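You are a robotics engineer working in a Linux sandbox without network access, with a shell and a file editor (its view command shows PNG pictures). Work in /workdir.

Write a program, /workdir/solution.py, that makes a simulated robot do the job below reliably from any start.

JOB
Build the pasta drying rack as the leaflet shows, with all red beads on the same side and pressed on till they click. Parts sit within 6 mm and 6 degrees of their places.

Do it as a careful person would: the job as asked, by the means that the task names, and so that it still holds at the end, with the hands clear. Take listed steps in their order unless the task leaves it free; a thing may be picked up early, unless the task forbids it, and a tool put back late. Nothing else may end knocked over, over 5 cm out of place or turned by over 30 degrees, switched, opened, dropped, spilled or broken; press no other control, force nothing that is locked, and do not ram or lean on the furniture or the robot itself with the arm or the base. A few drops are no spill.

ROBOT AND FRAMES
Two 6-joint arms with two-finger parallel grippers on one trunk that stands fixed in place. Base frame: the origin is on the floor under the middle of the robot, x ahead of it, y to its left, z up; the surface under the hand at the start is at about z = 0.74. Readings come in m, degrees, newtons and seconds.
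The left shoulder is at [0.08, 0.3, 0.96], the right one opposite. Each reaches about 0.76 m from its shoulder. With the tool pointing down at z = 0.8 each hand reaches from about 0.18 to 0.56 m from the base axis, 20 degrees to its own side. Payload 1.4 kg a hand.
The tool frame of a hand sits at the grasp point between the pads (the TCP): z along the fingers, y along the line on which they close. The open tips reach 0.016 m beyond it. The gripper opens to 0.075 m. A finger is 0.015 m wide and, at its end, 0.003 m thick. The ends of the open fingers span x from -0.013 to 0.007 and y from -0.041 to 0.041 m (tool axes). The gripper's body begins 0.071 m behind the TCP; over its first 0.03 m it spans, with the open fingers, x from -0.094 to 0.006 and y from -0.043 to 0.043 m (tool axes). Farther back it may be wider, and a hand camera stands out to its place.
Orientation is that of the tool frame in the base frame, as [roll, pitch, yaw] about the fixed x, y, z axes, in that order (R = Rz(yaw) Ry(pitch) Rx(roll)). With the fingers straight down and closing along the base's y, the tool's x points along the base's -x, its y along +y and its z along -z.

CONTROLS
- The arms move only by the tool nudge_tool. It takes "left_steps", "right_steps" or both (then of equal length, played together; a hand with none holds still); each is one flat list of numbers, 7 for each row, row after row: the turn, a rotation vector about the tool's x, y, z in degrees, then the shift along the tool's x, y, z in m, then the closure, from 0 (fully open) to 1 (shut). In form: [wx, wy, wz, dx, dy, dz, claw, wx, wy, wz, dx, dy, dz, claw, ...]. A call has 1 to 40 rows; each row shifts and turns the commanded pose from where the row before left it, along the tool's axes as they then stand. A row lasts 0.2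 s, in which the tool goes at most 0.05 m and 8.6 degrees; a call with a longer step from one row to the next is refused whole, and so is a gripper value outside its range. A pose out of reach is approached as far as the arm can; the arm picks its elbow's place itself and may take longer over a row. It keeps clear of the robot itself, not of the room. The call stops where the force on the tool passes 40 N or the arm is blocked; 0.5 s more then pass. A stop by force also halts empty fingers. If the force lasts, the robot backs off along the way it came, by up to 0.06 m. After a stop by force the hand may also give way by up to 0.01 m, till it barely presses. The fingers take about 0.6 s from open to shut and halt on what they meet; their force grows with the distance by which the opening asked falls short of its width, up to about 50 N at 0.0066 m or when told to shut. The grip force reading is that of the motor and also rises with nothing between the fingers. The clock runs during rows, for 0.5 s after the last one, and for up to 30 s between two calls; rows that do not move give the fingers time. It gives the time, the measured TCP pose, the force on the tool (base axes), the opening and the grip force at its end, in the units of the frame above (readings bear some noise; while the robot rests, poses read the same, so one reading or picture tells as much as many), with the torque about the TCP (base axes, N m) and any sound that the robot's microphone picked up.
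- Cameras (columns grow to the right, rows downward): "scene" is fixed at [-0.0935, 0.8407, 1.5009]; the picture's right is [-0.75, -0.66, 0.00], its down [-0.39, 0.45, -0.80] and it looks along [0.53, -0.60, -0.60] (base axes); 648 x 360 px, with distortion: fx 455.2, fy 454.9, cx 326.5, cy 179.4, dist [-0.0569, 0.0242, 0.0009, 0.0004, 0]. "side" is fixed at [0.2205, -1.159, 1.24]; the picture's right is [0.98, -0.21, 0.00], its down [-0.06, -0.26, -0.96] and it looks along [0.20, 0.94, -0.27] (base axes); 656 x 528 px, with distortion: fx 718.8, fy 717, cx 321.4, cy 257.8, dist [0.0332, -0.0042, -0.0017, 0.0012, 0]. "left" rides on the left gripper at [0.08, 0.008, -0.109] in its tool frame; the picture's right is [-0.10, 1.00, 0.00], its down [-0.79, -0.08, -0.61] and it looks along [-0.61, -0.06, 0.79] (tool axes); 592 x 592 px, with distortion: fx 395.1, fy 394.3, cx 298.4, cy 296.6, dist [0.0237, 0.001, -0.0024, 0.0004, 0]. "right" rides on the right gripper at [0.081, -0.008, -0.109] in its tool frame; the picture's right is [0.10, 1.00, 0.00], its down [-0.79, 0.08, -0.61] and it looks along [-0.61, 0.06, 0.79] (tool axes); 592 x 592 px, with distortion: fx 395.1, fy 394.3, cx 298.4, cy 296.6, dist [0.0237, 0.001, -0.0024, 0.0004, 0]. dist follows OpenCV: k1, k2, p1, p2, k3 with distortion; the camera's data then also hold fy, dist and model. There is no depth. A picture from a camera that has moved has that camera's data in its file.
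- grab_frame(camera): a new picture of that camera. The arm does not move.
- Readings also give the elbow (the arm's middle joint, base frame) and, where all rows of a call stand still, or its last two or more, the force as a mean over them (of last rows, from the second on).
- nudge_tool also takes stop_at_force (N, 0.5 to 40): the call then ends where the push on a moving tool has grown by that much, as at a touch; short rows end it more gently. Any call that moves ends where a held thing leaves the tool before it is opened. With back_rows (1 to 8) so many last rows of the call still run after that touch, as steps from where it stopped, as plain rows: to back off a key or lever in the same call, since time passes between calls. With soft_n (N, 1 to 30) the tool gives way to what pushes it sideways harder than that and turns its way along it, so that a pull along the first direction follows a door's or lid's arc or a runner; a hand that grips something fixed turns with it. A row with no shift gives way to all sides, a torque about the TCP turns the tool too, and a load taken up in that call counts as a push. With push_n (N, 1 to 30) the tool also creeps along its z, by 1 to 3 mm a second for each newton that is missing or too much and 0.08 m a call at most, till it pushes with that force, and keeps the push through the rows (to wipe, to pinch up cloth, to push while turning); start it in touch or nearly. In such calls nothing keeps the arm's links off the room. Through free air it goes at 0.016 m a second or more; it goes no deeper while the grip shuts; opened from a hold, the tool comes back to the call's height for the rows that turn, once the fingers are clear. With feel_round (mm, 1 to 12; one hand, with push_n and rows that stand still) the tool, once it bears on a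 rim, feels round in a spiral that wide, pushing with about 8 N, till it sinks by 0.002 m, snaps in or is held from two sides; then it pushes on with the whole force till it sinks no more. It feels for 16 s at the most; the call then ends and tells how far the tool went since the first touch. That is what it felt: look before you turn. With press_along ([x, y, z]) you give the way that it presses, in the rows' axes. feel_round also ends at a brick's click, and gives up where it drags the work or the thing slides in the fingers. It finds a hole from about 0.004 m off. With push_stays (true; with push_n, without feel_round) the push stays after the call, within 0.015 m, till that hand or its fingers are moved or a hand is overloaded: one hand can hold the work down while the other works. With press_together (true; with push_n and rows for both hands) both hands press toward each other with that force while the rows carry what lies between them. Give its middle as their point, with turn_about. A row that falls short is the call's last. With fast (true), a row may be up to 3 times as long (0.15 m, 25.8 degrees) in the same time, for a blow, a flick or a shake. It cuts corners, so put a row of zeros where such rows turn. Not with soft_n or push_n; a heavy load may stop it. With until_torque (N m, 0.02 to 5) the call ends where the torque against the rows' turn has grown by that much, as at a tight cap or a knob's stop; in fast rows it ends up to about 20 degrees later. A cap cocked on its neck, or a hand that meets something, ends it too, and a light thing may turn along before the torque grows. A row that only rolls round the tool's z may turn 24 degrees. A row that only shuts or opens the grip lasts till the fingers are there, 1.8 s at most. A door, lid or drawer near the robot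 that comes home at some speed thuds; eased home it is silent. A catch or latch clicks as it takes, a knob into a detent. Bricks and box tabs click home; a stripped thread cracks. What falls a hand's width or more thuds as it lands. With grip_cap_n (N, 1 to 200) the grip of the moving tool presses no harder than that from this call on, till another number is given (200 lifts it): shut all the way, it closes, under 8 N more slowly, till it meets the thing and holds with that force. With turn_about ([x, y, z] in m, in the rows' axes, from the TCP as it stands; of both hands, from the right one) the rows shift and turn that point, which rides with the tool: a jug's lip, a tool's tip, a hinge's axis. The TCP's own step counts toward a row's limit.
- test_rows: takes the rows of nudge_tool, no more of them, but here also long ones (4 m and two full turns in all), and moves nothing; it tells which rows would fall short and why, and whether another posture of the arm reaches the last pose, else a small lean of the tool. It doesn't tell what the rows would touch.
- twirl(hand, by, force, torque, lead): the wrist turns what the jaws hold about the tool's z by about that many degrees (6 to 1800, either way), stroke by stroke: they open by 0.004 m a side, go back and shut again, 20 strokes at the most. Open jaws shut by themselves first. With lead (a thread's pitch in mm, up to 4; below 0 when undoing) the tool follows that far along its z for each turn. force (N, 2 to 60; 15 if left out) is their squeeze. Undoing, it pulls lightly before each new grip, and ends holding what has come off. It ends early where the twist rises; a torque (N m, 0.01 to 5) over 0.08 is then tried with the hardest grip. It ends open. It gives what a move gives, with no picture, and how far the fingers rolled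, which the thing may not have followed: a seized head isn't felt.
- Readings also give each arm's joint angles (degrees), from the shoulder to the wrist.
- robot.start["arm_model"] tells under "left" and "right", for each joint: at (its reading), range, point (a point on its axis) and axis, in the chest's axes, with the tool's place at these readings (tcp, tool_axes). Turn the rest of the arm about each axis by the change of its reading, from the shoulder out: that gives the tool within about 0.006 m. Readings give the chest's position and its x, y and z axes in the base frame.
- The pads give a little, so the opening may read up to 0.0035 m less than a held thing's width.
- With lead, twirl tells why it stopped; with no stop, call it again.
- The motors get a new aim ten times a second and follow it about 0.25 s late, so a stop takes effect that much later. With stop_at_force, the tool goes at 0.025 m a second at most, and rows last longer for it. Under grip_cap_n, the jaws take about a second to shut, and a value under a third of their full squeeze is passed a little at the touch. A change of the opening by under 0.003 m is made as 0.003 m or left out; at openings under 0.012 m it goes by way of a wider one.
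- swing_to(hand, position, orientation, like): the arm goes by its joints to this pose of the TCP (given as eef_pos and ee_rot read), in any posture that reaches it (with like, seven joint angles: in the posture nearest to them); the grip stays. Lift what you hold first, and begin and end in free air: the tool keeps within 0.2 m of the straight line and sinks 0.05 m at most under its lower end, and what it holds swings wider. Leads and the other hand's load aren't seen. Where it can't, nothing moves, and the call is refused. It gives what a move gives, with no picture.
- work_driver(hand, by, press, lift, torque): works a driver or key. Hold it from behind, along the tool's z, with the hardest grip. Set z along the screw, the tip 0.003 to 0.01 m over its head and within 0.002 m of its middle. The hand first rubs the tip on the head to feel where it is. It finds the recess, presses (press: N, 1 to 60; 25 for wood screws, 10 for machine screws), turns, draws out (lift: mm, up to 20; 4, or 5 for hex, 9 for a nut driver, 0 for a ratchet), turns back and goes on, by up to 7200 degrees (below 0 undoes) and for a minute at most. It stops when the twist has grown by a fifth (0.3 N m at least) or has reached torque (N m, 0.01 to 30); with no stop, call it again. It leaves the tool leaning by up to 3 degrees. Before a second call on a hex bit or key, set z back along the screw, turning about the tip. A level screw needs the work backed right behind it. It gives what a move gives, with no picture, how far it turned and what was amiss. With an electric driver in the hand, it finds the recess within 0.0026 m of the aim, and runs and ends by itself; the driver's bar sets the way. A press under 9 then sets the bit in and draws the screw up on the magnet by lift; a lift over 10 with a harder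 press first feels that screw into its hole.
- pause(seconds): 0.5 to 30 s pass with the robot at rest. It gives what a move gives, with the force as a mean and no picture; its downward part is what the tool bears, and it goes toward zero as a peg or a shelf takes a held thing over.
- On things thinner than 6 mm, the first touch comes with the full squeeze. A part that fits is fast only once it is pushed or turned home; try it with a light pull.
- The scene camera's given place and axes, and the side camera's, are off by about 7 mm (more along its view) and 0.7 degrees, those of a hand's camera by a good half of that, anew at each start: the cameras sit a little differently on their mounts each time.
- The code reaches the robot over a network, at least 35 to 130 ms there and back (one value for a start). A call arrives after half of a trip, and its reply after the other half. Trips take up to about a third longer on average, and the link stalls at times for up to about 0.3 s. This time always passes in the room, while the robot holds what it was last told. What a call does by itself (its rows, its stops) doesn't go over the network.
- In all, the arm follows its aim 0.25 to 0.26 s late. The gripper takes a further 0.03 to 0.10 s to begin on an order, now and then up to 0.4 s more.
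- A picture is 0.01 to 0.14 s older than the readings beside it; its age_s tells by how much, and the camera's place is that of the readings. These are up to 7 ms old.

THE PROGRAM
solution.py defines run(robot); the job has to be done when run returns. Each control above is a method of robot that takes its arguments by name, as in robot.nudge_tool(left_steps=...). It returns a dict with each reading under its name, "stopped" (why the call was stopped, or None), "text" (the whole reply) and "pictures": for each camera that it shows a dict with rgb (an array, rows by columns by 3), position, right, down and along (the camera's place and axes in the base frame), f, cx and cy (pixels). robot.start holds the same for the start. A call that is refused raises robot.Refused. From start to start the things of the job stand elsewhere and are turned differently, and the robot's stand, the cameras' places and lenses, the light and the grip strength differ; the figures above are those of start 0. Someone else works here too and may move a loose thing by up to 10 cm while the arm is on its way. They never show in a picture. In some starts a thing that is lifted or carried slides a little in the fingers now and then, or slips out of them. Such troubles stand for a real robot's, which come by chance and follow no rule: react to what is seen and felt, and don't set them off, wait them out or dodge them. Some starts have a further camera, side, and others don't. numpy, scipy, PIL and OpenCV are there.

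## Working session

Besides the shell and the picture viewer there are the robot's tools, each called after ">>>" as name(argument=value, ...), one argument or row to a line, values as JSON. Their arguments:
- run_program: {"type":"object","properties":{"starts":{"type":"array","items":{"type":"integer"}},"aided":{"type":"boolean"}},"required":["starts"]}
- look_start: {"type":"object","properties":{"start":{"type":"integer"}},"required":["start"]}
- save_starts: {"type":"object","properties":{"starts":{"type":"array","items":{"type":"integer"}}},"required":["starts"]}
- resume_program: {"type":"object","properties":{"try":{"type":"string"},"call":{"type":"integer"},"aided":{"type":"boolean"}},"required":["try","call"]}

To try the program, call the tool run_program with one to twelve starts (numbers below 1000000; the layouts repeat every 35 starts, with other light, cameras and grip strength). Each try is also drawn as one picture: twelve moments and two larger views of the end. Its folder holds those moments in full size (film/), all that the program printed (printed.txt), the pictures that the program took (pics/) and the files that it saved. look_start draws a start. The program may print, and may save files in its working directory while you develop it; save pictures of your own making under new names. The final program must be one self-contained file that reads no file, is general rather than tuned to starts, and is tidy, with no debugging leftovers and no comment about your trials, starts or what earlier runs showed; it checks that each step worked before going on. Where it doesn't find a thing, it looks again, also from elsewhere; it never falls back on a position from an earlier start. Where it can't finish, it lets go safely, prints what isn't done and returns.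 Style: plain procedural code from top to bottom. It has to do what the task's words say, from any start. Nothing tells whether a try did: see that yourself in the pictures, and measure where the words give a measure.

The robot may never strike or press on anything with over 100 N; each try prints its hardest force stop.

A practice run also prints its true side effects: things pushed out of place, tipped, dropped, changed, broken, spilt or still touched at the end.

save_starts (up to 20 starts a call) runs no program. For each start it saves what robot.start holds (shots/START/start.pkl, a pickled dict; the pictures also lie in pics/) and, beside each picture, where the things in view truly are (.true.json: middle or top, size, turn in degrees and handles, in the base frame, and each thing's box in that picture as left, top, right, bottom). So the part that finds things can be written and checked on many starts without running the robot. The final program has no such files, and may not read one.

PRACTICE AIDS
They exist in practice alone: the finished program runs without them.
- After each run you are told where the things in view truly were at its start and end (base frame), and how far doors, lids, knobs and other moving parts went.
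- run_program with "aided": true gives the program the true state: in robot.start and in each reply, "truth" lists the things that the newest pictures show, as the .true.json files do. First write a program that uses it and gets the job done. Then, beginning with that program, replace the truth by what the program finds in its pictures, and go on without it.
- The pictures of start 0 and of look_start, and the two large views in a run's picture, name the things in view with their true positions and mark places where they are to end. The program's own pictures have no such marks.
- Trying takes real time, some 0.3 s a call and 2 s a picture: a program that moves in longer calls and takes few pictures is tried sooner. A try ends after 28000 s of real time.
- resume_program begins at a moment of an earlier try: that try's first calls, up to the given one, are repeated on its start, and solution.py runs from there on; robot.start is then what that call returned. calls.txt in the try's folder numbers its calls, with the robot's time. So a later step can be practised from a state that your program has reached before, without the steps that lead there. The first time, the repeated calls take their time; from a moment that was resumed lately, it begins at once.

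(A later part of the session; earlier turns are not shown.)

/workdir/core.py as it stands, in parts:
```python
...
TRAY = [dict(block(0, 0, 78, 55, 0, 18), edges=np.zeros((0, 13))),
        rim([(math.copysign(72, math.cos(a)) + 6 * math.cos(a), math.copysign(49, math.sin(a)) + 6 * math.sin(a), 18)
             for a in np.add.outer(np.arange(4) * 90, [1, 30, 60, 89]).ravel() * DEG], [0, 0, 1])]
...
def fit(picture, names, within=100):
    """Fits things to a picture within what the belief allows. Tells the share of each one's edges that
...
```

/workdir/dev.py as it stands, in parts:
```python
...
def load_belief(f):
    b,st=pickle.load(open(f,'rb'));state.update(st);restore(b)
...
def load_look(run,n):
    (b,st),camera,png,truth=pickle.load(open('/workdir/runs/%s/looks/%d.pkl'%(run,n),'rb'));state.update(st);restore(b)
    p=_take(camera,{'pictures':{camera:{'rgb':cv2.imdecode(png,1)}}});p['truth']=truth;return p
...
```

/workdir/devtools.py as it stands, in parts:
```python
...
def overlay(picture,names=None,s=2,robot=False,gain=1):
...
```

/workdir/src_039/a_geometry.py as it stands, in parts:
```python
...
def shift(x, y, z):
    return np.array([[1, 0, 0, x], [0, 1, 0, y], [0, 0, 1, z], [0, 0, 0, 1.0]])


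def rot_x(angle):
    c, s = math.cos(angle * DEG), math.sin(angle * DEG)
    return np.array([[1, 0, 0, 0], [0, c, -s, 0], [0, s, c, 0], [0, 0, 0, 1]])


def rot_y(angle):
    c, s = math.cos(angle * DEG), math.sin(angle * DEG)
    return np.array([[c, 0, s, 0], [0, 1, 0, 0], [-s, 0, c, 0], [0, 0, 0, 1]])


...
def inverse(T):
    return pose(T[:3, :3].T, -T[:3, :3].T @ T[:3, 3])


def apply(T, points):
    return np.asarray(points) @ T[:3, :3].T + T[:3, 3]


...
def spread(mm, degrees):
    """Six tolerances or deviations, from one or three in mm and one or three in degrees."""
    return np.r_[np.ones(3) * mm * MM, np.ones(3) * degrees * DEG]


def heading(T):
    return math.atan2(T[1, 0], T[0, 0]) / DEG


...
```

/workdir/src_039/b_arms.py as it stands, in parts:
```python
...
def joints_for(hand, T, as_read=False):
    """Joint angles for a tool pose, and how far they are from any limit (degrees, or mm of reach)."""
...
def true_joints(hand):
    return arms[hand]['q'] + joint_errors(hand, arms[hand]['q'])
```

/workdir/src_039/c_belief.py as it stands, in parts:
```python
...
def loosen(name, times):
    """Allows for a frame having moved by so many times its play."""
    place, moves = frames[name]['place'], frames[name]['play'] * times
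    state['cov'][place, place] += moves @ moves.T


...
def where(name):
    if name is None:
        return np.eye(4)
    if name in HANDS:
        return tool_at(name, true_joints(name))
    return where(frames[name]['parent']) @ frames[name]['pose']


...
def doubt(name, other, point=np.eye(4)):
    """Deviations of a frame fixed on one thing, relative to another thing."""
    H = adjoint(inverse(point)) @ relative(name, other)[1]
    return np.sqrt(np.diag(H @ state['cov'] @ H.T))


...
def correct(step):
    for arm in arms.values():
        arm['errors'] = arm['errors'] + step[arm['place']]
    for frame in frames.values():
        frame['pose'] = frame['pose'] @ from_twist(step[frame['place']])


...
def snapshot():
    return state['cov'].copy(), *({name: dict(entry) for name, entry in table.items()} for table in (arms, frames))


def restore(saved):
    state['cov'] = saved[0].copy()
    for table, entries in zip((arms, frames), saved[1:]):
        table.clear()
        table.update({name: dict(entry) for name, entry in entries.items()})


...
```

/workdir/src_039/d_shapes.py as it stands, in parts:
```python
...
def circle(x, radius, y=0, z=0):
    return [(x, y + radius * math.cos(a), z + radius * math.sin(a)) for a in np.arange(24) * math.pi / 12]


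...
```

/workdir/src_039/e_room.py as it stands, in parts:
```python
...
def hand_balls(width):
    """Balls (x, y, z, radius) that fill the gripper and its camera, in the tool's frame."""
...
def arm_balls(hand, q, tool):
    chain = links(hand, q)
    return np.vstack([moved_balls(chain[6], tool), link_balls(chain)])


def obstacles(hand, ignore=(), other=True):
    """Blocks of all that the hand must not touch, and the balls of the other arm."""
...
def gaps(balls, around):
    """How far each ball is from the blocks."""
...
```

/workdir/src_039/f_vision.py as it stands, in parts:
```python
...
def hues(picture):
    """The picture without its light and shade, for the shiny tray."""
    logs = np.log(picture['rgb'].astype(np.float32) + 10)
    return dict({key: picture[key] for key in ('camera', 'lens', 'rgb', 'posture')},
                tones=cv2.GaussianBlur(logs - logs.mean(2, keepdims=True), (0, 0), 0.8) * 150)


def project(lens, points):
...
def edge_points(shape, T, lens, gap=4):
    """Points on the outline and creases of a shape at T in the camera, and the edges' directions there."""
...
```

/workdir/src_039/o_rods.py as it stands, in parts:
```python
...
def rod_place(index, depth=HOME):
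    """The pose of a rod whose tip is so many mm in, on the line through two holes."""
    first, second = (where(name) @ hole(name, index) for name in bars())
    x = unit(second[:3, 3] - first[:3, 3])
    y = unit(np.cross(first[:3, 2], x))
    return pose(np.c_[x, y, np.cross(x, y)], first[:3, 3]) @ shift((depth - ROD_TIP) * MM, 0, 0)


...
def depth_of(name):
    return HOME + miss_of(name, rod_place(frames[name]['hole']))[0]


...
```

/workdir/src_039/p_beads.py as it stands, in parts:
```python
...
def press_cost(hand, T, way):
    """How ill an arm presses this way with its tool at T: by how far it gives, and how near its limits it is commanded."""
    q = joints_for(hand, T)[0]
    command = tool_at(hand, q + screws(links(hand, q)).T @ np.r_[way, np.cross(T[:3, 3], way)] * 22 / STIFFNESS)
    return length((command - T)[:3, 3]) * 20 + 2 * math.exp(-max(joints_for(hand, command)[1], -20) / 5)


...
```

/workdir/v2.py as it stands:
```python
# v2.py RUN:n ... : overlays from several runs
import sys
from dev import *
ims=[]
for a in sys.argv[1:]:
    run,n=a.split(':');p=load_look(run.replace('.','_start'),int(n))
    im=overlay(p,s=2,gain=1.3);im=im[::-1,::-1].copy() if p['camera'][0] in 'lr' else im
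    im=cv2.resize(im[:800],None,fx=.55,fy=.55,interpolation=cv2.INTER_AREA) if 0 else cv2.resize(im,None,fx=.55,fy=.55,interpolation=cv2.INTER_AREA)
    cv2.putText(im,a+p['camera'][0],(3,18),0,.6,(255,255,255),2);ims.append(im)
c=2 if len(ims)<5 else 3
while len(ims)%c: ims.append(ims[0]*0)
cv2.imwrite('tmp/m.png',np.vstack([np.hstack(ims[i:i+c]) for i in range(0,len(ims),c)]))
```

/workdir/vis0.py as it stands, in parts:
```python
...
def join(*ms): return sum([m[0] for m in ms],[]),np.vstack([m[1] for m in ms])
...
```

View /workdir/tmp/m.png

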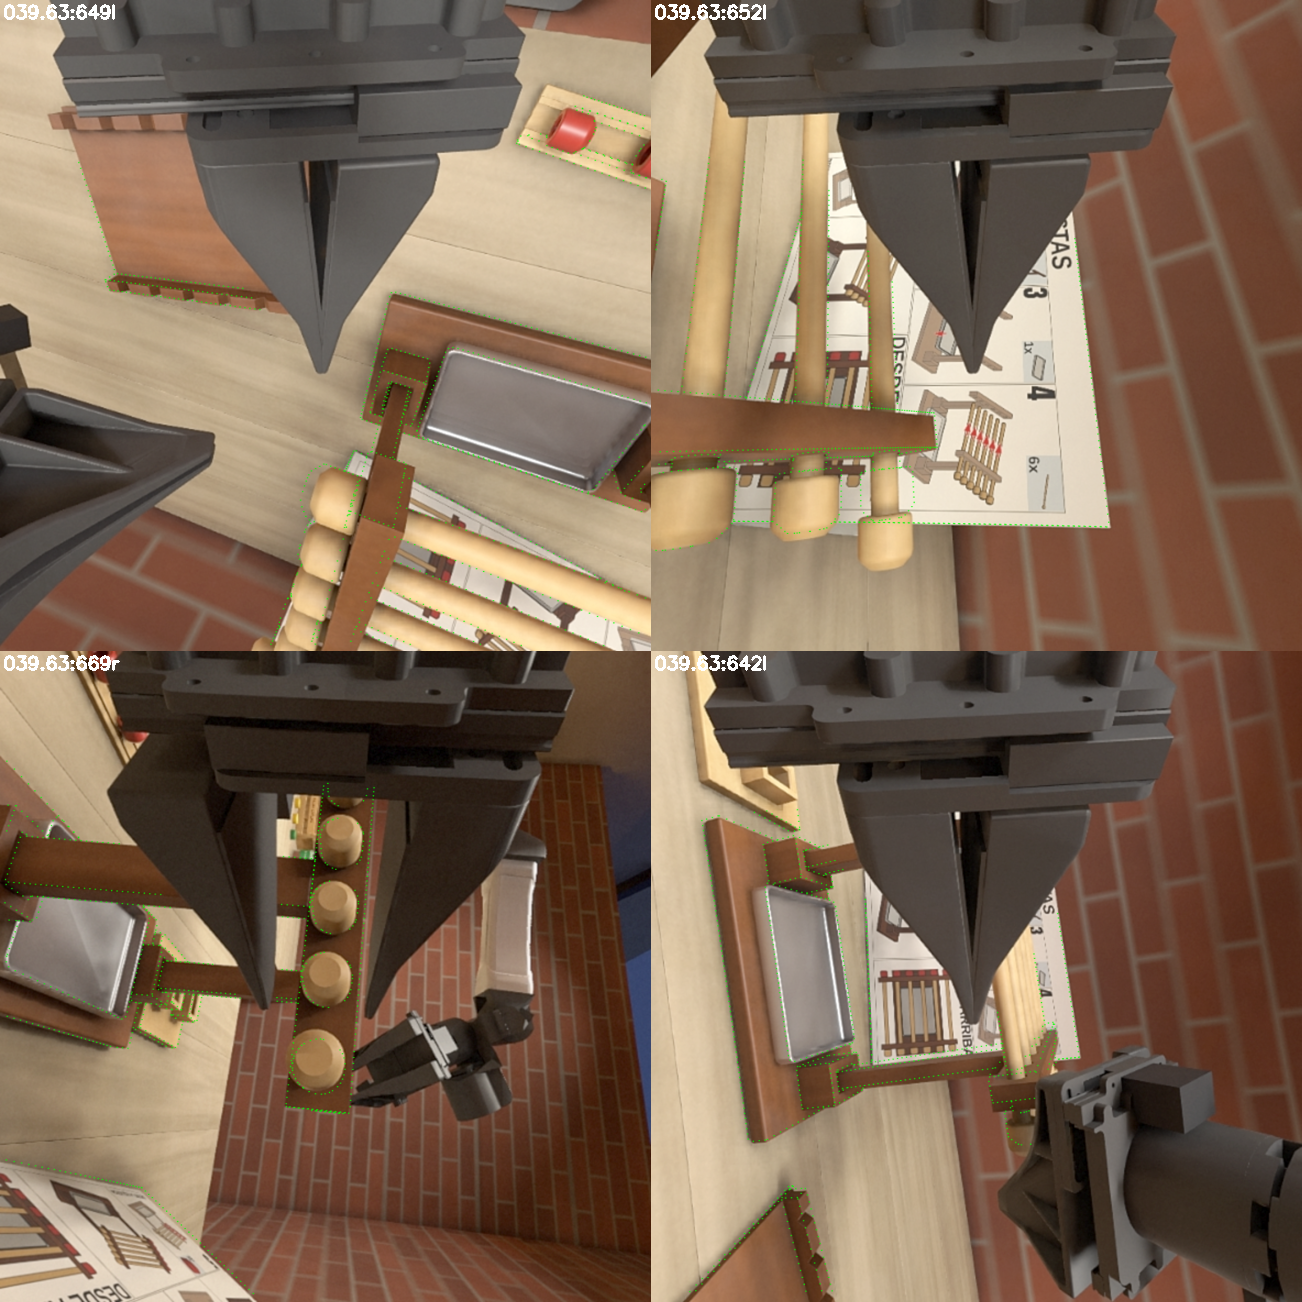

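```bash
cd /workdir && awk '$1>=535 && $1<=584' runs/039_start6/out.txt | cut -c1-190
```

```text
535   doubt [0.5 0.2]
535   surprise 0.8
537    >> right hand out of reach, approached as far as the arm can: row 10 (row 10: joint 4 at its end (1 is at the shoulder); short by 0.004 m and 0.0 degrees)
537   pushed [-4.4  1.4 -0.  -0.2  0.1  0.1]
539   look rl rod4:0.70/45,0.92/56 d0.1/0.3 foot:0.87/512,0.93/345 d0.3/0.1 upright0:0.00/0,0.92/310 d0.1/0.4
539   seen [-5.5  1.7 -1.3 -0.3  0.4  0.4] aim [ 2.6 -0.2  4.2 -0.3 -0.5  0.2]
544   wide rod 4 1 0.49 0.76 0.68 0.64
544   look rl rod4:0.65/46,0.91/50 d0.0/1.0 foot:0.80/463,0.94/365 d0.3/0.0 upright0:0.00/0,0.94/313 d0.1/0.2
544   doubt [0.9 0.3]
546   doubt [0.9 0.3]
548   surprise 5.2
551   look rl rod4:0.61/46,0.90/101 d0.3/0.4 foot:0.78/449,0.91/270 d0.9/0.0 upright0:0.00/0,0.90/226 d0.1/0.5
551   doubt [0.9 0.3]
553   doubt [0.8 0.2]
555   surprise 2.2
558   look rl rod4:0.61/46,0.85/149 d0.4/1.2 foot:0.82/444,0.85/1079 d0.5/0.0 upright0:0.00/0,0.87/257 d0.1/0.3
558   doubt [0.6 0.5]
560   doubt [0.7 0.5]
562   surprise 6.7
564   pushed [-4.3  2.1 -0.5 -0.7 -0.3 -0. ]
566   look rl rod4:0.68/45,0.83/64 d0.1/1.4 foot:0.83/471,0.92/507 d0.8/0.0 upright0:0.00/0,0.92/311 d0.2/0.5
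566   seen [-3.5  2.   5.7 -0.2 -1.7  0.5] aim [ 5.  -1.7  3.8 -0.1 -0.3 -0. ]
571   look rl rod4:0.75/50,0.79/93 d0.2/2.0 foot:0.78/385,0.84/306 d0.5/0.1 upright0:0.00/0,0.83/277 d0.0/0.1
571   doubt [0.8 0.3]
573   doubt [0.7 0.2]
573   surprise 8.9
578   wide rod 4 1 0.48 0.73 0.75 0.69
578   look rl rod4:0.89/50,0.60/119 d0.6/2.7 foot:0.77/381,0.79/523 d0.1/0.1 upright0:0.00/0,0.69/163 d0.1/0.1
578   doubt [1.1 0.3]
580   doubt [0.6 0.2]
580   surprise 11.3
581    >> right hand out of reach, approached as far as the arm can: row 5 (row 5: joint 4 at its end (1 is at the shoulder); short by 0.006 m and 0.0 degrees)
583   look rl rod4:0.51/52,0.29/37 d1.2/1.0 foot:0.50/329,0.91/380 d1.0/0.2 upright0:0.00/0,0.89/290 d0.1/0.8
583 TROUBLE the rod 4 is not seen where it should be
583 CK trouble t=1276 cpu=209
584 TROUBLE a place is out of reach
584 CK trouble t=1279 cpu=209
```

```bash
cd /workdir && awk '$1>=136 && $1<=167' runs/039_start48/out.txt | cut -c1-190 | head -30; grep -h wide runs/039_*/out.txt | wc -l;  grep wide runs/039_*/out.txt | sed 's/runs.039_start//;s/.out.txt//' | tr -s ' ' | paste - - - | cut -c1-200
```

```text
138   wide tray 1 0.42 0.58 0.73 0.56
138   look l tray:0.45/136 d0.0/0.0
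143   wide tray 4 0.41 0.69 0.76 0.54
143   look l tray:0.44/124 d0.0/0.0
143 TROUBLE the tray is not seen where it should be
143 CK trouble t=288 cpu=44
149 guess tray 0.69 [0.6  0.76 0.74]
149 choose 4 200
149 choose 8.25 20
152   look l tray:0.55/141 d7.5/1.1
157   wide tray 4 0.0 0.7 0.02 0.14
157   look l tray:0.68/128 d15.1/1.0
161   look l tray:0.27/106 d0.0/0.0
161 TROUBLE the tray is not seen where it should be
161 CK trouble t=310 cpu=51
167 guess tray 0.7 [0.6  0.84 0.74]
167 choose 4 48
167 choose inf 0
167 TROUBLE no arm can do it from there
167 CK trouble t=314 cpu=55
167 choose 4 48
167 choose inf 0
167 TROUBLE no arm can do it from there
167 CK trouble t=314 cpu=56
167 choose 4 48
167 choose inf 0
167 TROUBLE no arm can do it from there
167 CK trouble t=314 cpu=58
167 FAILED no arm can do it from there ['attempt', 'attempt', 'place_tray', 'take_tray', 'bring_tray_near', 'draw', 'choose']
167 CK failed t=314 cpu=58
86
0:80 wide upright 1 1 0.41 0.75 0.68 0.76	0:207 wide foot 1 0.38 0.67 0.73 0.75	0:223 wide foot 1 0.61 0.83 0.61 0.78
0:290 wide rod 4 1 0.64 0.83 0.7 0.7	0:326 wide upright 1 1 0.57 0.73 0.77 0.75	0:362 wide rod 3 1 0.4 0.61 0.65 0.64
0:362 wide foot 1 0.47 0.66 0.73 0.72	1:62 wide upright 0 4 0.66 0.95 0.57 0.64	1:128 wide upright 1 1 0.61 0.79 0.65 0.7
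1:145 wide upright 1 1 0.39 0.82 0.6 0.77	1:168 wide tray 4 0.42 0.74 0.4 0.51	1:500 wide rod 1 1 0.41 0.82 0.36 0.63
1:594 wide rod 0 1 0.61 0.77 0.6 0.73	1:608 wide bead 0 1 0.61 0.78 0.65 0.63	1:801 wide bead 4 1 0.37 0.67 0.71 0.71
12:406 wide upright 0 1 0.61 0.77 0.78 0.79	12:434 wide upright 1 1 0.52 0.7 0.79 0.8	12:792 wide strip 1 0.61 0.77 0.81 0.81
43:139 wide upright 0 1 0.37 0.77 0.73 0.73	43:184 wide tray 1 0.56 0.79 0.47 0.4	43:194 wide tray 1 0.57 0.74 0.63 0.54
43:231 wide foot 1 0.22 0.6 0.61 0.64	43:328 wide foot 1 0.27 0.61 0.62 0.64	43:475 wide upright 1 4 0.66 0.9 0.72 0.72
43:532 wide rod 1 1 0.49 0.81 0.39 0.76	43:591 wide upright 0 1 0.59 0.81 0.74 0.78	43:705 wide bead 0 1 0.63 0.88 0.71 0.71
48:126 wide upright 0 1 0.53 0.8 0.74 0.69	48:138 wide tray 1 0.42 0.58 0.73 0.56	48:143 wide tray 4 0.41 0.69 0.76 0.54
48:157 wide tray 4 0.0 0.7 0.02 0.14	49:141 wide tray 1 0.52 0.75 0.63 0.66	49:216 wide upright 1 1 0.55 0.8 0.75 0.8
49:361 wide upright 1 1 0.58 0.75 0.71 0.8	5:70 wide upright 1 1 0.28 0.93 0.65 0.78	5:110 wide upright 0 1 0.62 0.79 0.76 0.76
5:136 wide tray 1 0.0 0.67 0.69 0.7	5:156 wide tray 1 0.64 0.81 0.44 0.44	5:232 wide foot 1 0.31 0.56 0.55 0.67
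5:417 wide rod 5 4 0.54 0.87 0.57 0.54	5:563 wide rod 1 4 0.55 0.77 0.67 0.81	54:113 wide upright 1 1 0.18 0.83 0.65 0.76
54:122 wide tray 4 0.0 0.55 0.64 0.58	54:137 wide tray 1 0.43 0.87 0.53 0.62	54:142 wide tray 1 0.57 0.81 0.74 0.72
54:166 wide foot 1 0.56 0.92 0.79 0.79	54:346 wide upright 0 1 0.55 0.75 0.78 0.78	54:600 wide rod 0 4 0.48 0.71 0.55 0.82
54:618 wide bead 1 1 0.44 0.62 0.0 0.0	6:117 wide upright 0 1 0.61 0.9 0.77 0.78	6:139 wide tray 1 0.57 0.78 0.52 0.53
6:353 wide rod 2 4 0.57 0.86 0.48 0.57	6:358 wide upright 1 1 0.62 0.83 0.75 0.77	6:501 wide rod 4 1 0.64 0.82 0.57 0.67
6:544 wide rod 4 1 0.49 0.76 0.68 0.64	6:578 wide rod 4 1 0.48 0.73 0.75 0.69	63:99 wide upright 1 1 0.4 0.78 0.69 0.7
63:146 wide upright 0 4 0.62 0.84 0.7 0.75	63:173 wide tray 1 0.52 0.7 0.35 0.42	63:183 wide foot 1 0.58 0.77 0.64 0.63
63:190 wide foot 1 0.57 0.76 0.63 0.67	63:196 wide tray 1 0.47 0.8 0.71 0.68	63:207 wide rod 5 1 0.58 0.75 0.68 0.73
63:236 wide upright 1 1 0.49 0.83 0.41 0.68	63:410 wide upright 1 1 0.48 0.7 0.73 0.64	63:410 wide rod 2 1 0.36 0.63 0.5 0.59
63:542 wide upright 1 1 0.47 0.78 0.62 0.73	66:108 wide upright 1 1 0.57 0.87 0.67 0.71	66:121 wide tray 1 0.44 0.74 0.5 0.44
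66:165 wide tray 1 0.54 0.76 0.64 0.59	66:211 wide rod 5 1 0.5 0.81 0.58 0.76	66:481 wide rod 1 1 0.0 0.82 0.78 0.8
66:525 wide upright 1 1 0.6 0.77 0.69 0.67	66:635 wide bead 0 1 0.62 0.8 0.0 0.0	66:725 wide bead 1 1 0.59 0.74 0.0 0.0
66:765 wide bead 4 1 0.46 0.71 0.0 0.0	7:145 wide tray 1 0.49 0.71 0.62 0.68	7:204 wide upright 0 1 0.32 0.71 0.89 0.9
7:245 wide upright 0 1 0.6 0.81 0.78 0.81	7:274 wide rod 4 1 0.41 0.79 0.49 0.75	7:279 wide rod 4 1 0.35 0.88 0.49 0.79
7:538 wide rod 1 1 0.55 0.82 0.76 0.85	7:642 wide bead 2 1 0.44 0.72 0.62 0.62	7:769 wide bead 1 1 0.57 0.75 0.0 0.0
7:797 wide strip 1 0.65 0.81 0.68 0.69	7:817 wide bead 4 1 0.6 0.82 0.0 0.0	
```

```bash
cd /workdir && python v2.py 039.48:138 039.48:143 039.48:152 039.48:144; awk '$1>=513 && $1<=535 || /spin|choose/ && $1>440' runs/039_start6/out.txt | cut -c1-160 | head -24; python - <<'EOF'
from dev import *
for n in (501,519,533,539,566,583):
    try: load_look('039_start6',n)
    except Exception as e: continue
    print(n,true_joints('right').round(0),frames['rod 4']['pose'][:3,3].round(4),round(math.degrees(math.asin(frames['rod 4']['pose'][2,0])),1),frames['rod 4'].get('spin'),round(depth_of('rod 4')))
EOF
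```

```text
443 choose 2.4 948
454 choose 1.08 17
454 spin -10 228
514   look rl rod4:0.64/45,0.84/51 d0.1/0.5 foot:0.69/525,0.89/549 d0.5/0.0 upright0:0.00/0,0.84/281 d0.1/0.1
514   doubt [0.6 0.6]
516   doubt [0.5 0.5]
516   surprise 2.3
518   pushed [ 4.5 -0.  -5.  -0.2  0.9 -0.1]
520   look rl rod4:0.69/44,0.89/42 d0.1/1.6 foot:0.82/529,0.86/398 d1.2/0.1 upright0:0.00/0,0.88/214 d0.1/1.1
520   seen [ 1.7  0.5  1.5  0.1 -0.5  0.1] aim [ 1.3  0.3  2.2 -0.4 -0.3  0.2]
525   look rl rod4:0.58/48,0.83/113 d0.1/0.3 foot:0.66/532,0.86/710 d2.1/0.0 upright0:0.00/0,0.79/254 d0.1/0.4
525   doubt [0.7 0.6]
527   doubt [0.8 0.5]
529   surprise 1.0
532   look rl rod4:0.67/46,0.75/15 d0.2/0.6 foot:0.80/487,0.83/453 d1.1/0.0 upright0:0.00/0,0.82/341 d0.1/0.4
532   doubt [0.8 0.5]
535   doubt [0.5 0.2]
535   surprise 0.8
501 [ 32.  46.  42.  83.  -4. -50.] [-0.01  0.    0.  ] 0.7 -10 212
519 [ 32.  51.  34.  88.  -5. -50.] [-0.  0.  0.] 2.0 -10 214
539 [ 32.  50.  36.  88.  -6. -51.] [-0.  0.  0.] -0.2 -10 206
566 [ 33.  49.  38.  87.  -9. -49.] [-0. -0.  0.] -2.6 -10 206
583 [ 33.  48.  43.  87. -13. -48.] [-0.  0.  0.] -8.9 -10 185Traceback (most recent call last):
  File "/workdir/v2.py", line 6, in <module>
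    run,n=a.split(':');p=load_look(run.replace('.','_start'),int(n))
                         ~~~~~~~~~^^^^^^^^^^^^^^^^^^^^^^^^^^^^^^^^^^
  File "/workdir/dev.py", line 49, in load_look
    (b,st),camera,png,truth=pickle.load(open('/workdir/runs/%s/looks/%d.pkl'%(run,n),'rb'));state.update(st);restore(b)
                                        ~~~~^^^^^^^^^^^^^^^^^^^^^^^^^^^^^^^^^^^^^^^^^^^^^^
FileNotFoundError: [Errno 2] No such file or directory: '/workdir/runs/039_start48/looks/144.pkl'
```

View /workdir/tmp/m.png

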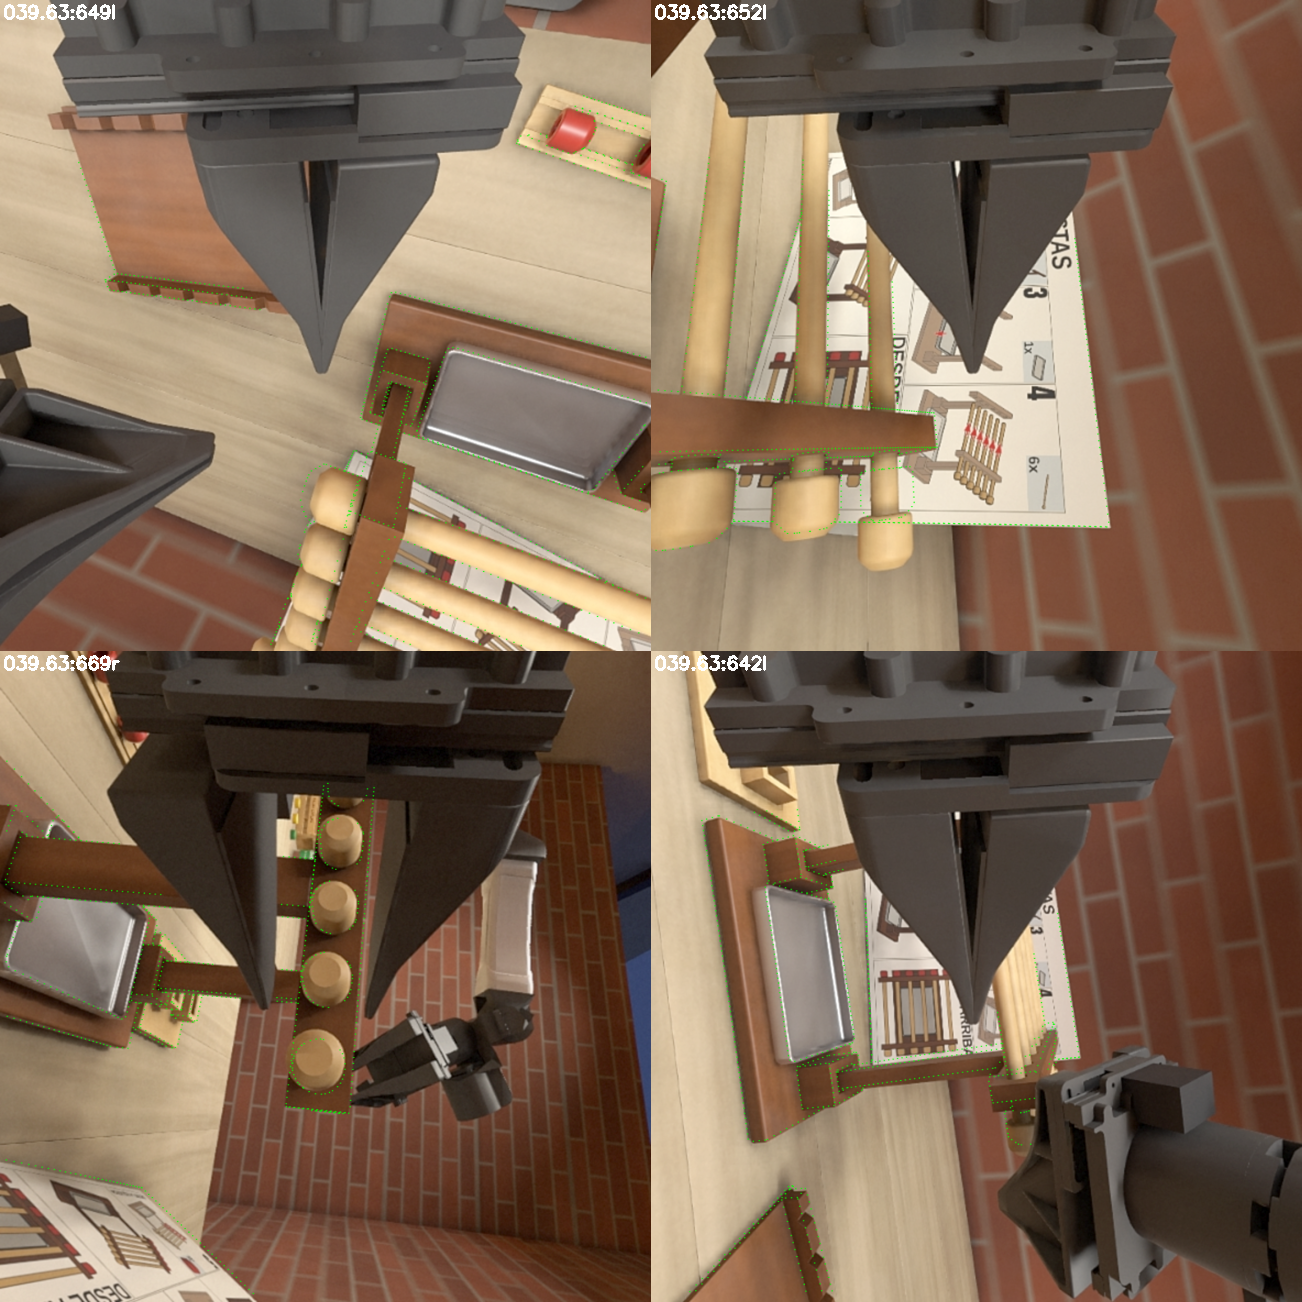

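```bash
cd /workdir && ls runs/039_start48/looks | sort -n | awk '$1>130' | tr '\n' ' '; python v2.py 039.48:135 039.48:140 039.48:152 039.48:136 || python v2.py 039.48:138 039.48:143 039.48:152 039.48:142
```

```text
2.pkl 4.pkl 6.pkl 14.pkl 19.pkl 21.pkl 23.pkl 30.pkl 32.pkl 34.pkl 37.pkl 40.pkl 44.pkl 45.pkl 51.pkl 57.pkl 60.pkl 64.pkl 66.pkl 68.pkl 70.pkl 73.pkl 74.pkl 76.pkl 78.pkl 84.pkl 87.pkl 91.pkl 92.pkl 98.pkl 130.pkl 135.pkl 136.pkl 137.pkl 138.pkl 140.pkl 141.pkl 142.pkl 143.pkl 146.pkl 147.pkl 148.pkl 149.pkl 152.pkl 154.pkl 155.pkl 156.pkl 157.pkl 161.pkl 164.pkl 165.pkl 166.pkl 167.pkl Traceback (most recent call last):
  File "/workdir/v2.py", line 12, in <module>
    cv2.imwrite('tmp/m.png',np.vstack([np.hstack(ims[i:i+c]) for i in range(0,len(ims),c)]))
                                       ~~~~~~~~~^^^^^^^^^^^^
    return _nx.concatenate(arrs, 1, dtype=dtype, casting=casting)
           ~~~~~~~~~~~~~~~^^^^^^^^^^^^^^^^^^^^^^^^^^^^^^^^^^^^^^^
ValueError: all the input array dimensions except for the concatenation axis must match exactly, but along dimension 0, the array at index 0 has size 651 and the array at index 1 has size 396
Traceback (most recent call last):
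  File "/workdir/v2.py", line 12, in <module>
    cv2.imwrite('tmp/m.png',np.vstack([np.hstack(ims[i:i+c]) for i in range(0,len(ims),c)]))
                            ~~~~~~~~~^^^^^^^^^^^^^^^^^^^^^^^^^^^^^^^^^^^^^^^^^^^^^^^^^^^^^^
ValueError: all the input array dimensions except for the concatenation axis must match exactly, but along dimension 1, the array at index 0 has size 1444 and the array at index 1 has size 1302
```

View /workdir/tmp/m.png

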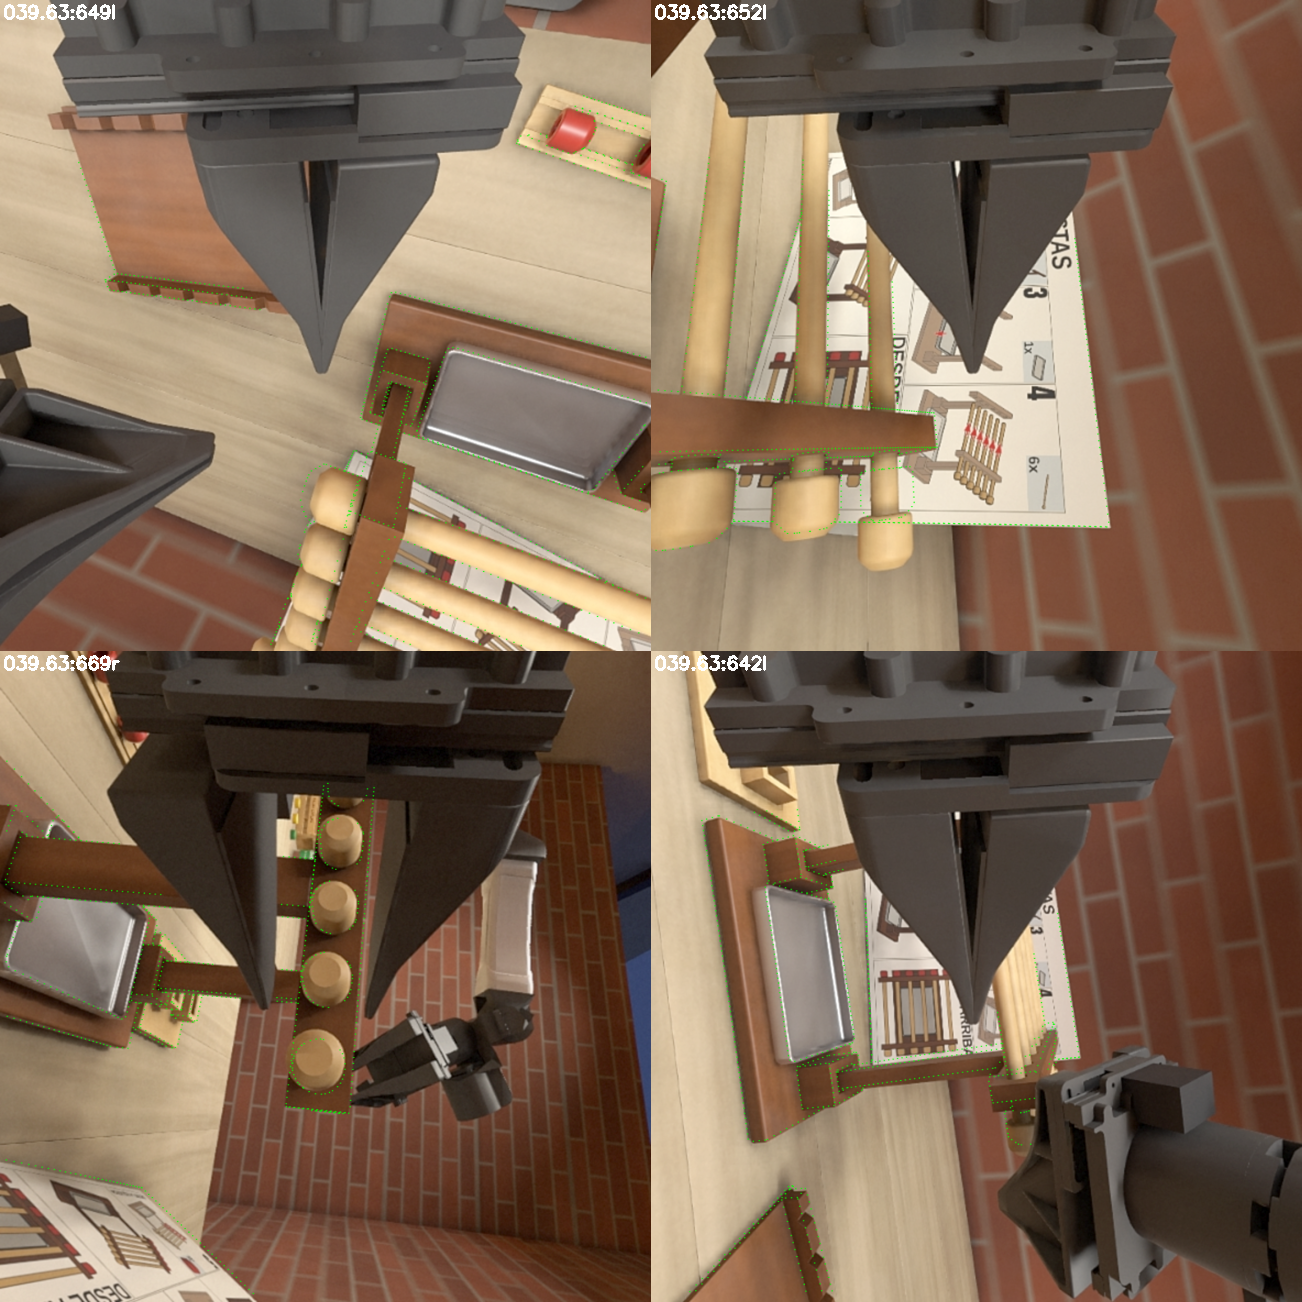

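```bash
cd /workdir && cat > v2.py <<'EOF'
# v2.py RUN:n ... : overlays from several runs
import sys
from dev import *
if os.path.exists('tmp/m.png'): os.remove('tmp/m.png')
ims=[];S=520
for a in sys.argv[1:]:
    run,n=a.split(':');p=load_look(run.replace('.','_start'),int(n))
    im=overlay(p,s=2,gain=1.3);im=im[::-1,::-1].copy() if p['camera'][:3] in('lef','rig') else im
    f=S/max(im.shape);im=cv2.resize(im,None,fx=f,fy=f,interpolation=cv2.INTER_AREA);b=np.zeros((S,S,3),np.uint8);b[:im.shape[0],:im.shape[1]]=im[:S,:S]
    cv2.putText(b,a+p['camera'][:2],(3,18),0,.6,(255,255,255),2);ims.append(b)
c=2 if len(ims) in(2,4) else min(3,len(ims))
while len(ims)%c: ims.append(ims[0]*0)
cv2.imwrite('tmp/m.png',np.vstack([np.hstack(ims[i:i+c]) for i in range(0,len(ims),c)]))
EOF
python v2.py 039.48:135 039.48:140 039.48:152 && echo ok
```

```text
ok
```

View /workdir/tmp/m.png

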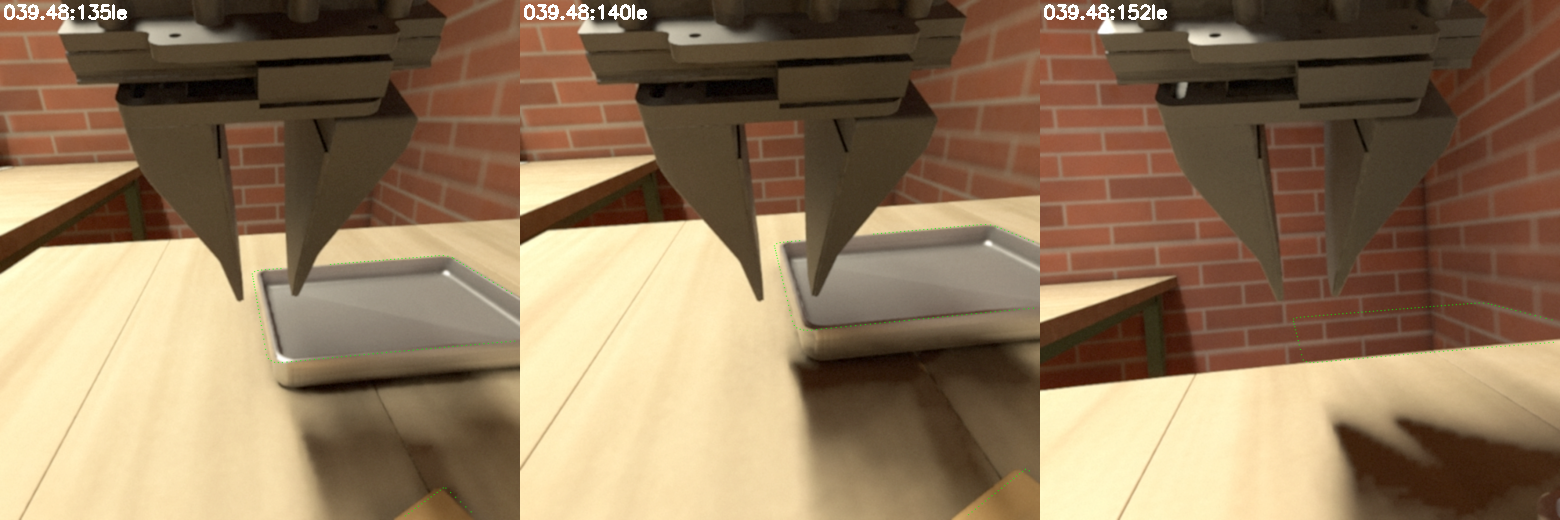

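```bash
cd /workdir && grep -n "def overlay" -A14 devtools.py | cut -c1-220; cat > tmp/tz.py <<'EOF'
import sys; sys.path.insert(0,'/workdir')
from dev import *
ims=[]
for a in sys.argv[1:]:
    run,n=a.split(':');p=load_look(run.replace('.','_start'),int(n));h=hues(p);s=snapshot()
    tr=[t for t in p['truth'] if 'tray' in t['name']]
    print(a,'belief',(where('tray')[:3,3]*1000).round(1),round(heading(where('tray')),1),tr[0]['centre'],tr[0]['yaw'],(doubt('tray',p['camera'])/spread(1,1)).round(1))
    for k in (0.05,1,4):
        restore(s);loosen('tray',k);sh,step,_=fit(h,['tray']);correct(step);print('  ',k,np.round(sh['tray'],2),(where('tray')[:3,3]*1000).round(1),round(heading(where('tray')),1))
    restore(s)
    T=inverse(where(p['camera']))@where('tray');P,_=edge_points(TRAY,T,p['lens']);px=project(p['lens'],apply(T,P))
    x0,y0=np.maximum(px.min(0)-25,0).astype(int);x1,y1=np.minimum(px.max(0)+25,591).astype(int)
    row=[]
    for im in (p['rgb'][...,::-1],(h['tones'][...,::-1]*2+128).clip(0,255).astype(np.uint8)):
        c=cv2.resize(im[y0:y1,x0:x1],None,fx=2.3,fy=2.3,interpolation=cv2.INTER_CUBIC)
        for u,v in px: cv2.circle(c,(int((u-x0+.5)*2.3),int((v-y0+.5)*2.3)),1,(0,255,0),-1)
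        row.append(c[::-1,::-1])
    r=np.hstack(row);b=np.zeros((r.shape[0],1700,3),np.uint8);b[:,:min(1700,r.shape[1])]=r[:,:1700];ims.append(b)
cv2.imwrite('tmp/m.png',np.vstack(ims))
EOF
python tmp/tz.py 039.48:135 039.48:140
```

```text
4:def overlay(picture,names=None,s=2,robot=False,gain=1):
5-    im=cv2.resize(picture['rgb'][:,:,::-1],None,fx=s,fy=s,interpolation=cv2.INTER_CUBIC)
6-    if gain!=1: im=(255*(im/255.)**(1/gain)).astype(np.uint8)
7-    names=things() if names is None else names
8-    C=inverse(where(picture['camera']));rb,balls=robot_screens()
9-    poses={n:C@where(n) for n in names}
10-    E=visible_edges(picture,poses,rb+screens_of(n for n in things() if n not in names),balls) if names else {}
11-    def dots(uv,col):
12-        for u in uv: cv2.circle(im,(int((u[0]+.5)*s*16-8),int((u[1]+.5)*s*16-8)),9,col,-1,cv2.LINE_AA,4)
13-    for n in E: dots(project(picture['lens'],apply(poses[n],E[n][0])),(0,255,0))
14-    if robot:
15-        for T,part in rb:
16-            X=apply(C@T,edge_points([part],C@T,picture['lens'])[0]);dots(project(picture['lens'],X[X[:,2]>.01]),(255,255,0))
17-    return im
18-def sheet(ims,cols,out='tmp/m.png',scale=1):
039.48:135 belief [632.7 556.7 740. ] 1.3 [0.636, 0.557, 0.749] 2.0 [2.  2.1 1.2 0.2 0.2 0.6]
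   0.05 [  0.44 134.  ] [633.1 556.5 740. ] 1.2
   1 [  0.62 134.  ] [637.  558.6 739.8] 1.4
   4 [  0.66 134.  ] [637.4 558.8 739.8] 1.4
039.48:140 belief [632.7 556.7 740. ] 1.3 [0.636, 0.557, 0.749] 2.0 [2.  2.1 1.2 0.2 0.2 0.6]
   0.05 [  0.43 121.  ] [632.4 557.5 740.1] 1.2
   1 [  0.53 120.  ] [634.7 559.2 740. ] 1.2
   4 [  0.72 120.  ] [637.4 560.9 739.9] 1.6
```

View /workdir/tmp/m.png

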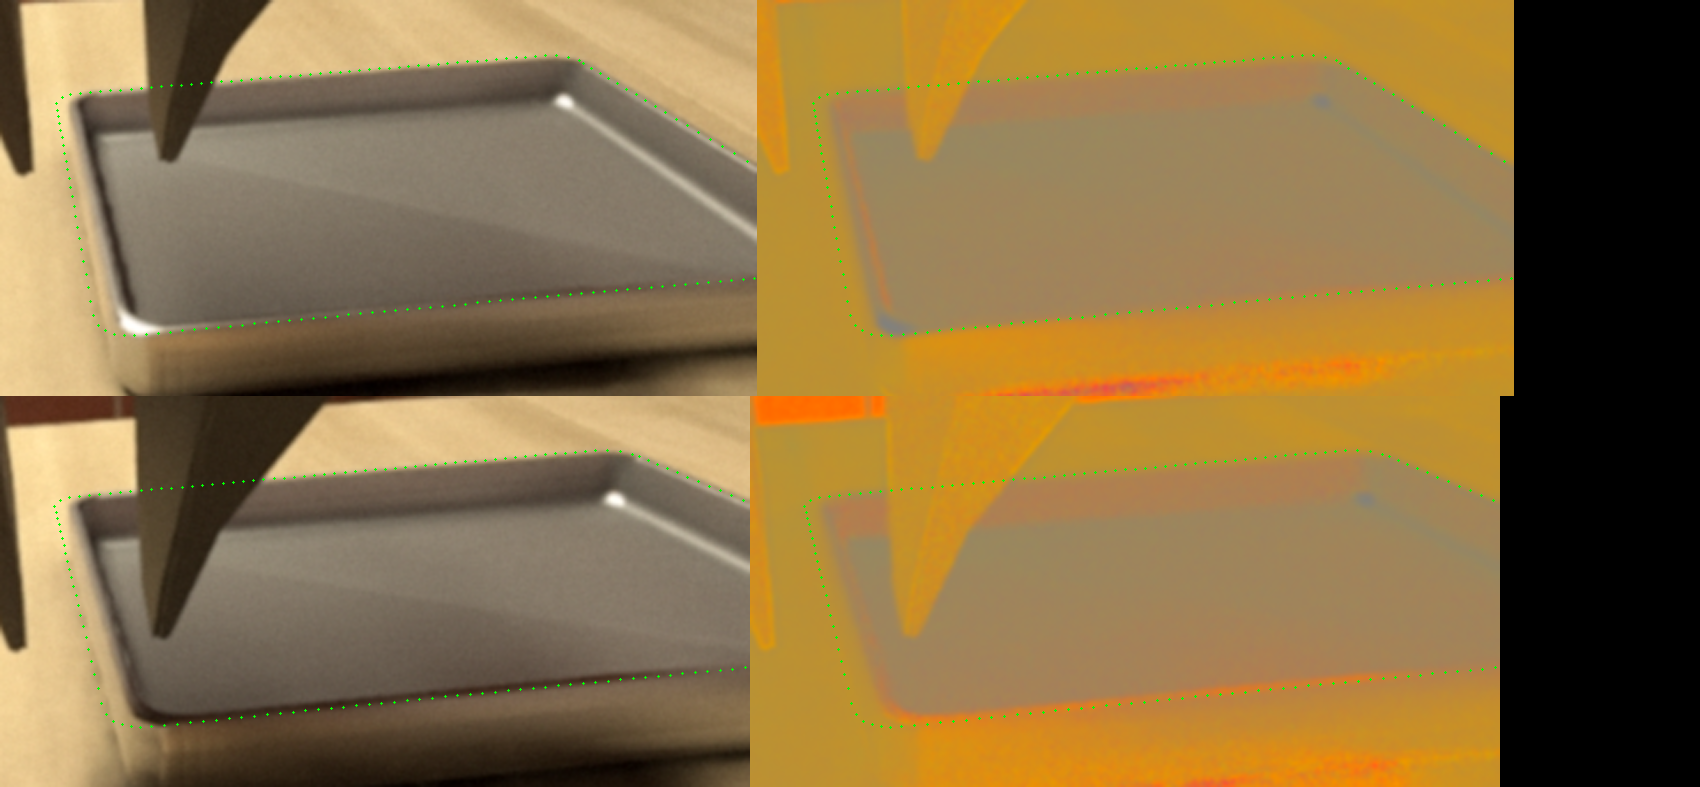

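```bash
cd /workdir && grep -E "home|choose" runs/039_start43/out.txt | tail -32 | paste - - | cut -c1-150; cat > tmp/h43.py <<'EOF'
import sys; sys.path.insert(0,'/workdir')
from dev import *
load_belief(sys.argv[1]);T=rod_place(0);around=obstacles('right',(),False);F=hand_balls(.032)
print(T[:3,3],arms['right']['errors'][:6])
for pitch in (10,20,30,35,40,45,50):
    row=[]
    for spin in range(-130,-29,10):
        grip=rot_x(spin)@shift(-.009,0,.002)@rot_y(180-pitch)
        poses=[T@shift(-.004,0,0)@grip,T@grip@BACK,T@shift(-.05,0,0)@grip];f=[joints_for('right',P) for P in poses]
        r=min(x[1] for x in f);g=min(gaps(arm_balls('right',q,F),around).min() for q,_ in f)*1000 if r>0 else 0
        row.append('%3.0f/%3.0f/%.1f'%(r,g,press_cost('right',poses[0],T[:3,0])) if r>-9 else '     -     ')
    print(pitch,' '.join(row))
EOF
python tmp/h43.py runs/039_start43/ck_706.pkl
```

```text
468 choose 4.9 5	470 home 0 [-9.  -0.2 -0.7 -1.5 -0.1  0. ] 0.4
478 home 0 [ 0.5 -0.2 -0.6 -0.1 -0.   0. ] 0.5	478 choose 1.43 879
490 choose 0.76 14	537 choose 3.08 18
540 home 3 [-4.3 -0.1 -0.2  1.1  0.  -0. ] 0.3	540 choose 0.73 665
550 choose 0.16 14	612 choose 2.79 21
615 home 4 [-7.7  0.1 -0.5  0.9 -0.  -0. ] 0.3	620 home 4 [ 2.2  0.  -0.4  0.1 -0.1 -0. ] 0.3
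620 choose 3.75 16	621 home 1 [-9.7 -0.1 -0.2  1.  -0.   0. ] 0.5
627 home 1 [ 3.2 -0.1 -0.5  0.  -0.   0. ] 0.4	627 choose 0.6 302
638 choose 0.1 14	681 choose 2.53 20
684 home 5 [-5.9 -0.1 -0.3  0.2  0.  -0. ] 0.4	690 home 5 [-0.7 -0.2 -0.4 -0.3 -0.   0. ] 0.3
690 choose 3.56 1564	705 choose 3.36 6
706 choose inf 6	706 choose 3.36 6
707 choose inf 6	707 choose 3.36 6
708 choose inf 6	708 choose 3.36 6
709 choose inf 6	709 choose 3.36 6
710 choose inf 6	710 FAILED no arm can do it from there ['attempt', 'attempt', 'fit_bead', 'cap_rod', 'head_grip', 'choose']
[ 0.77 -0.09  0.97] [ 0.31 -0.1  -0.48 -2.27 -1.43 -1.5 ]
10      -           -        9/-36/4.5  24/-31/4.2  28/-41/4.2  21/-27/4.2   4/-17/5.2      -           -           -           -     
20      -       -7/  0/6.2  14/-20/4.2  25/-24/4.2  28/-38/4.2  28/-23/4.2  11/-20/4.4      -           -           -           -     
30      -       -4/  0/6.1  15/-20/4.1  26/-20/4.1  28/-18/4.1  29/-18/4.1  12/-19/4.3      -           -           -           -     
35      -       -6/  0/6.1  16/-11/4.1  26/-11/4.0  28/-11/4.0  27/-11/4.0  11/-11/4.3      -           -           -           -     
40      -       -8/  0/6.0  13/-15/4.1  26/-14/4.0  28/-12/4.0  23/-13/4.0   7/-14/4.4      -           -           -           -     
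45      -           -        8/-14/4.3  21/-14/3.9  24/-12/3.9  18/-13/3.9   3/-14/5.0      -           -           -           -     
50      -           -        2/ -7/5.1  14/ -9/3.9  17/ -7/3.9  11/ -8/4.0  -3/  0/5.8      -           -           -           -     
```

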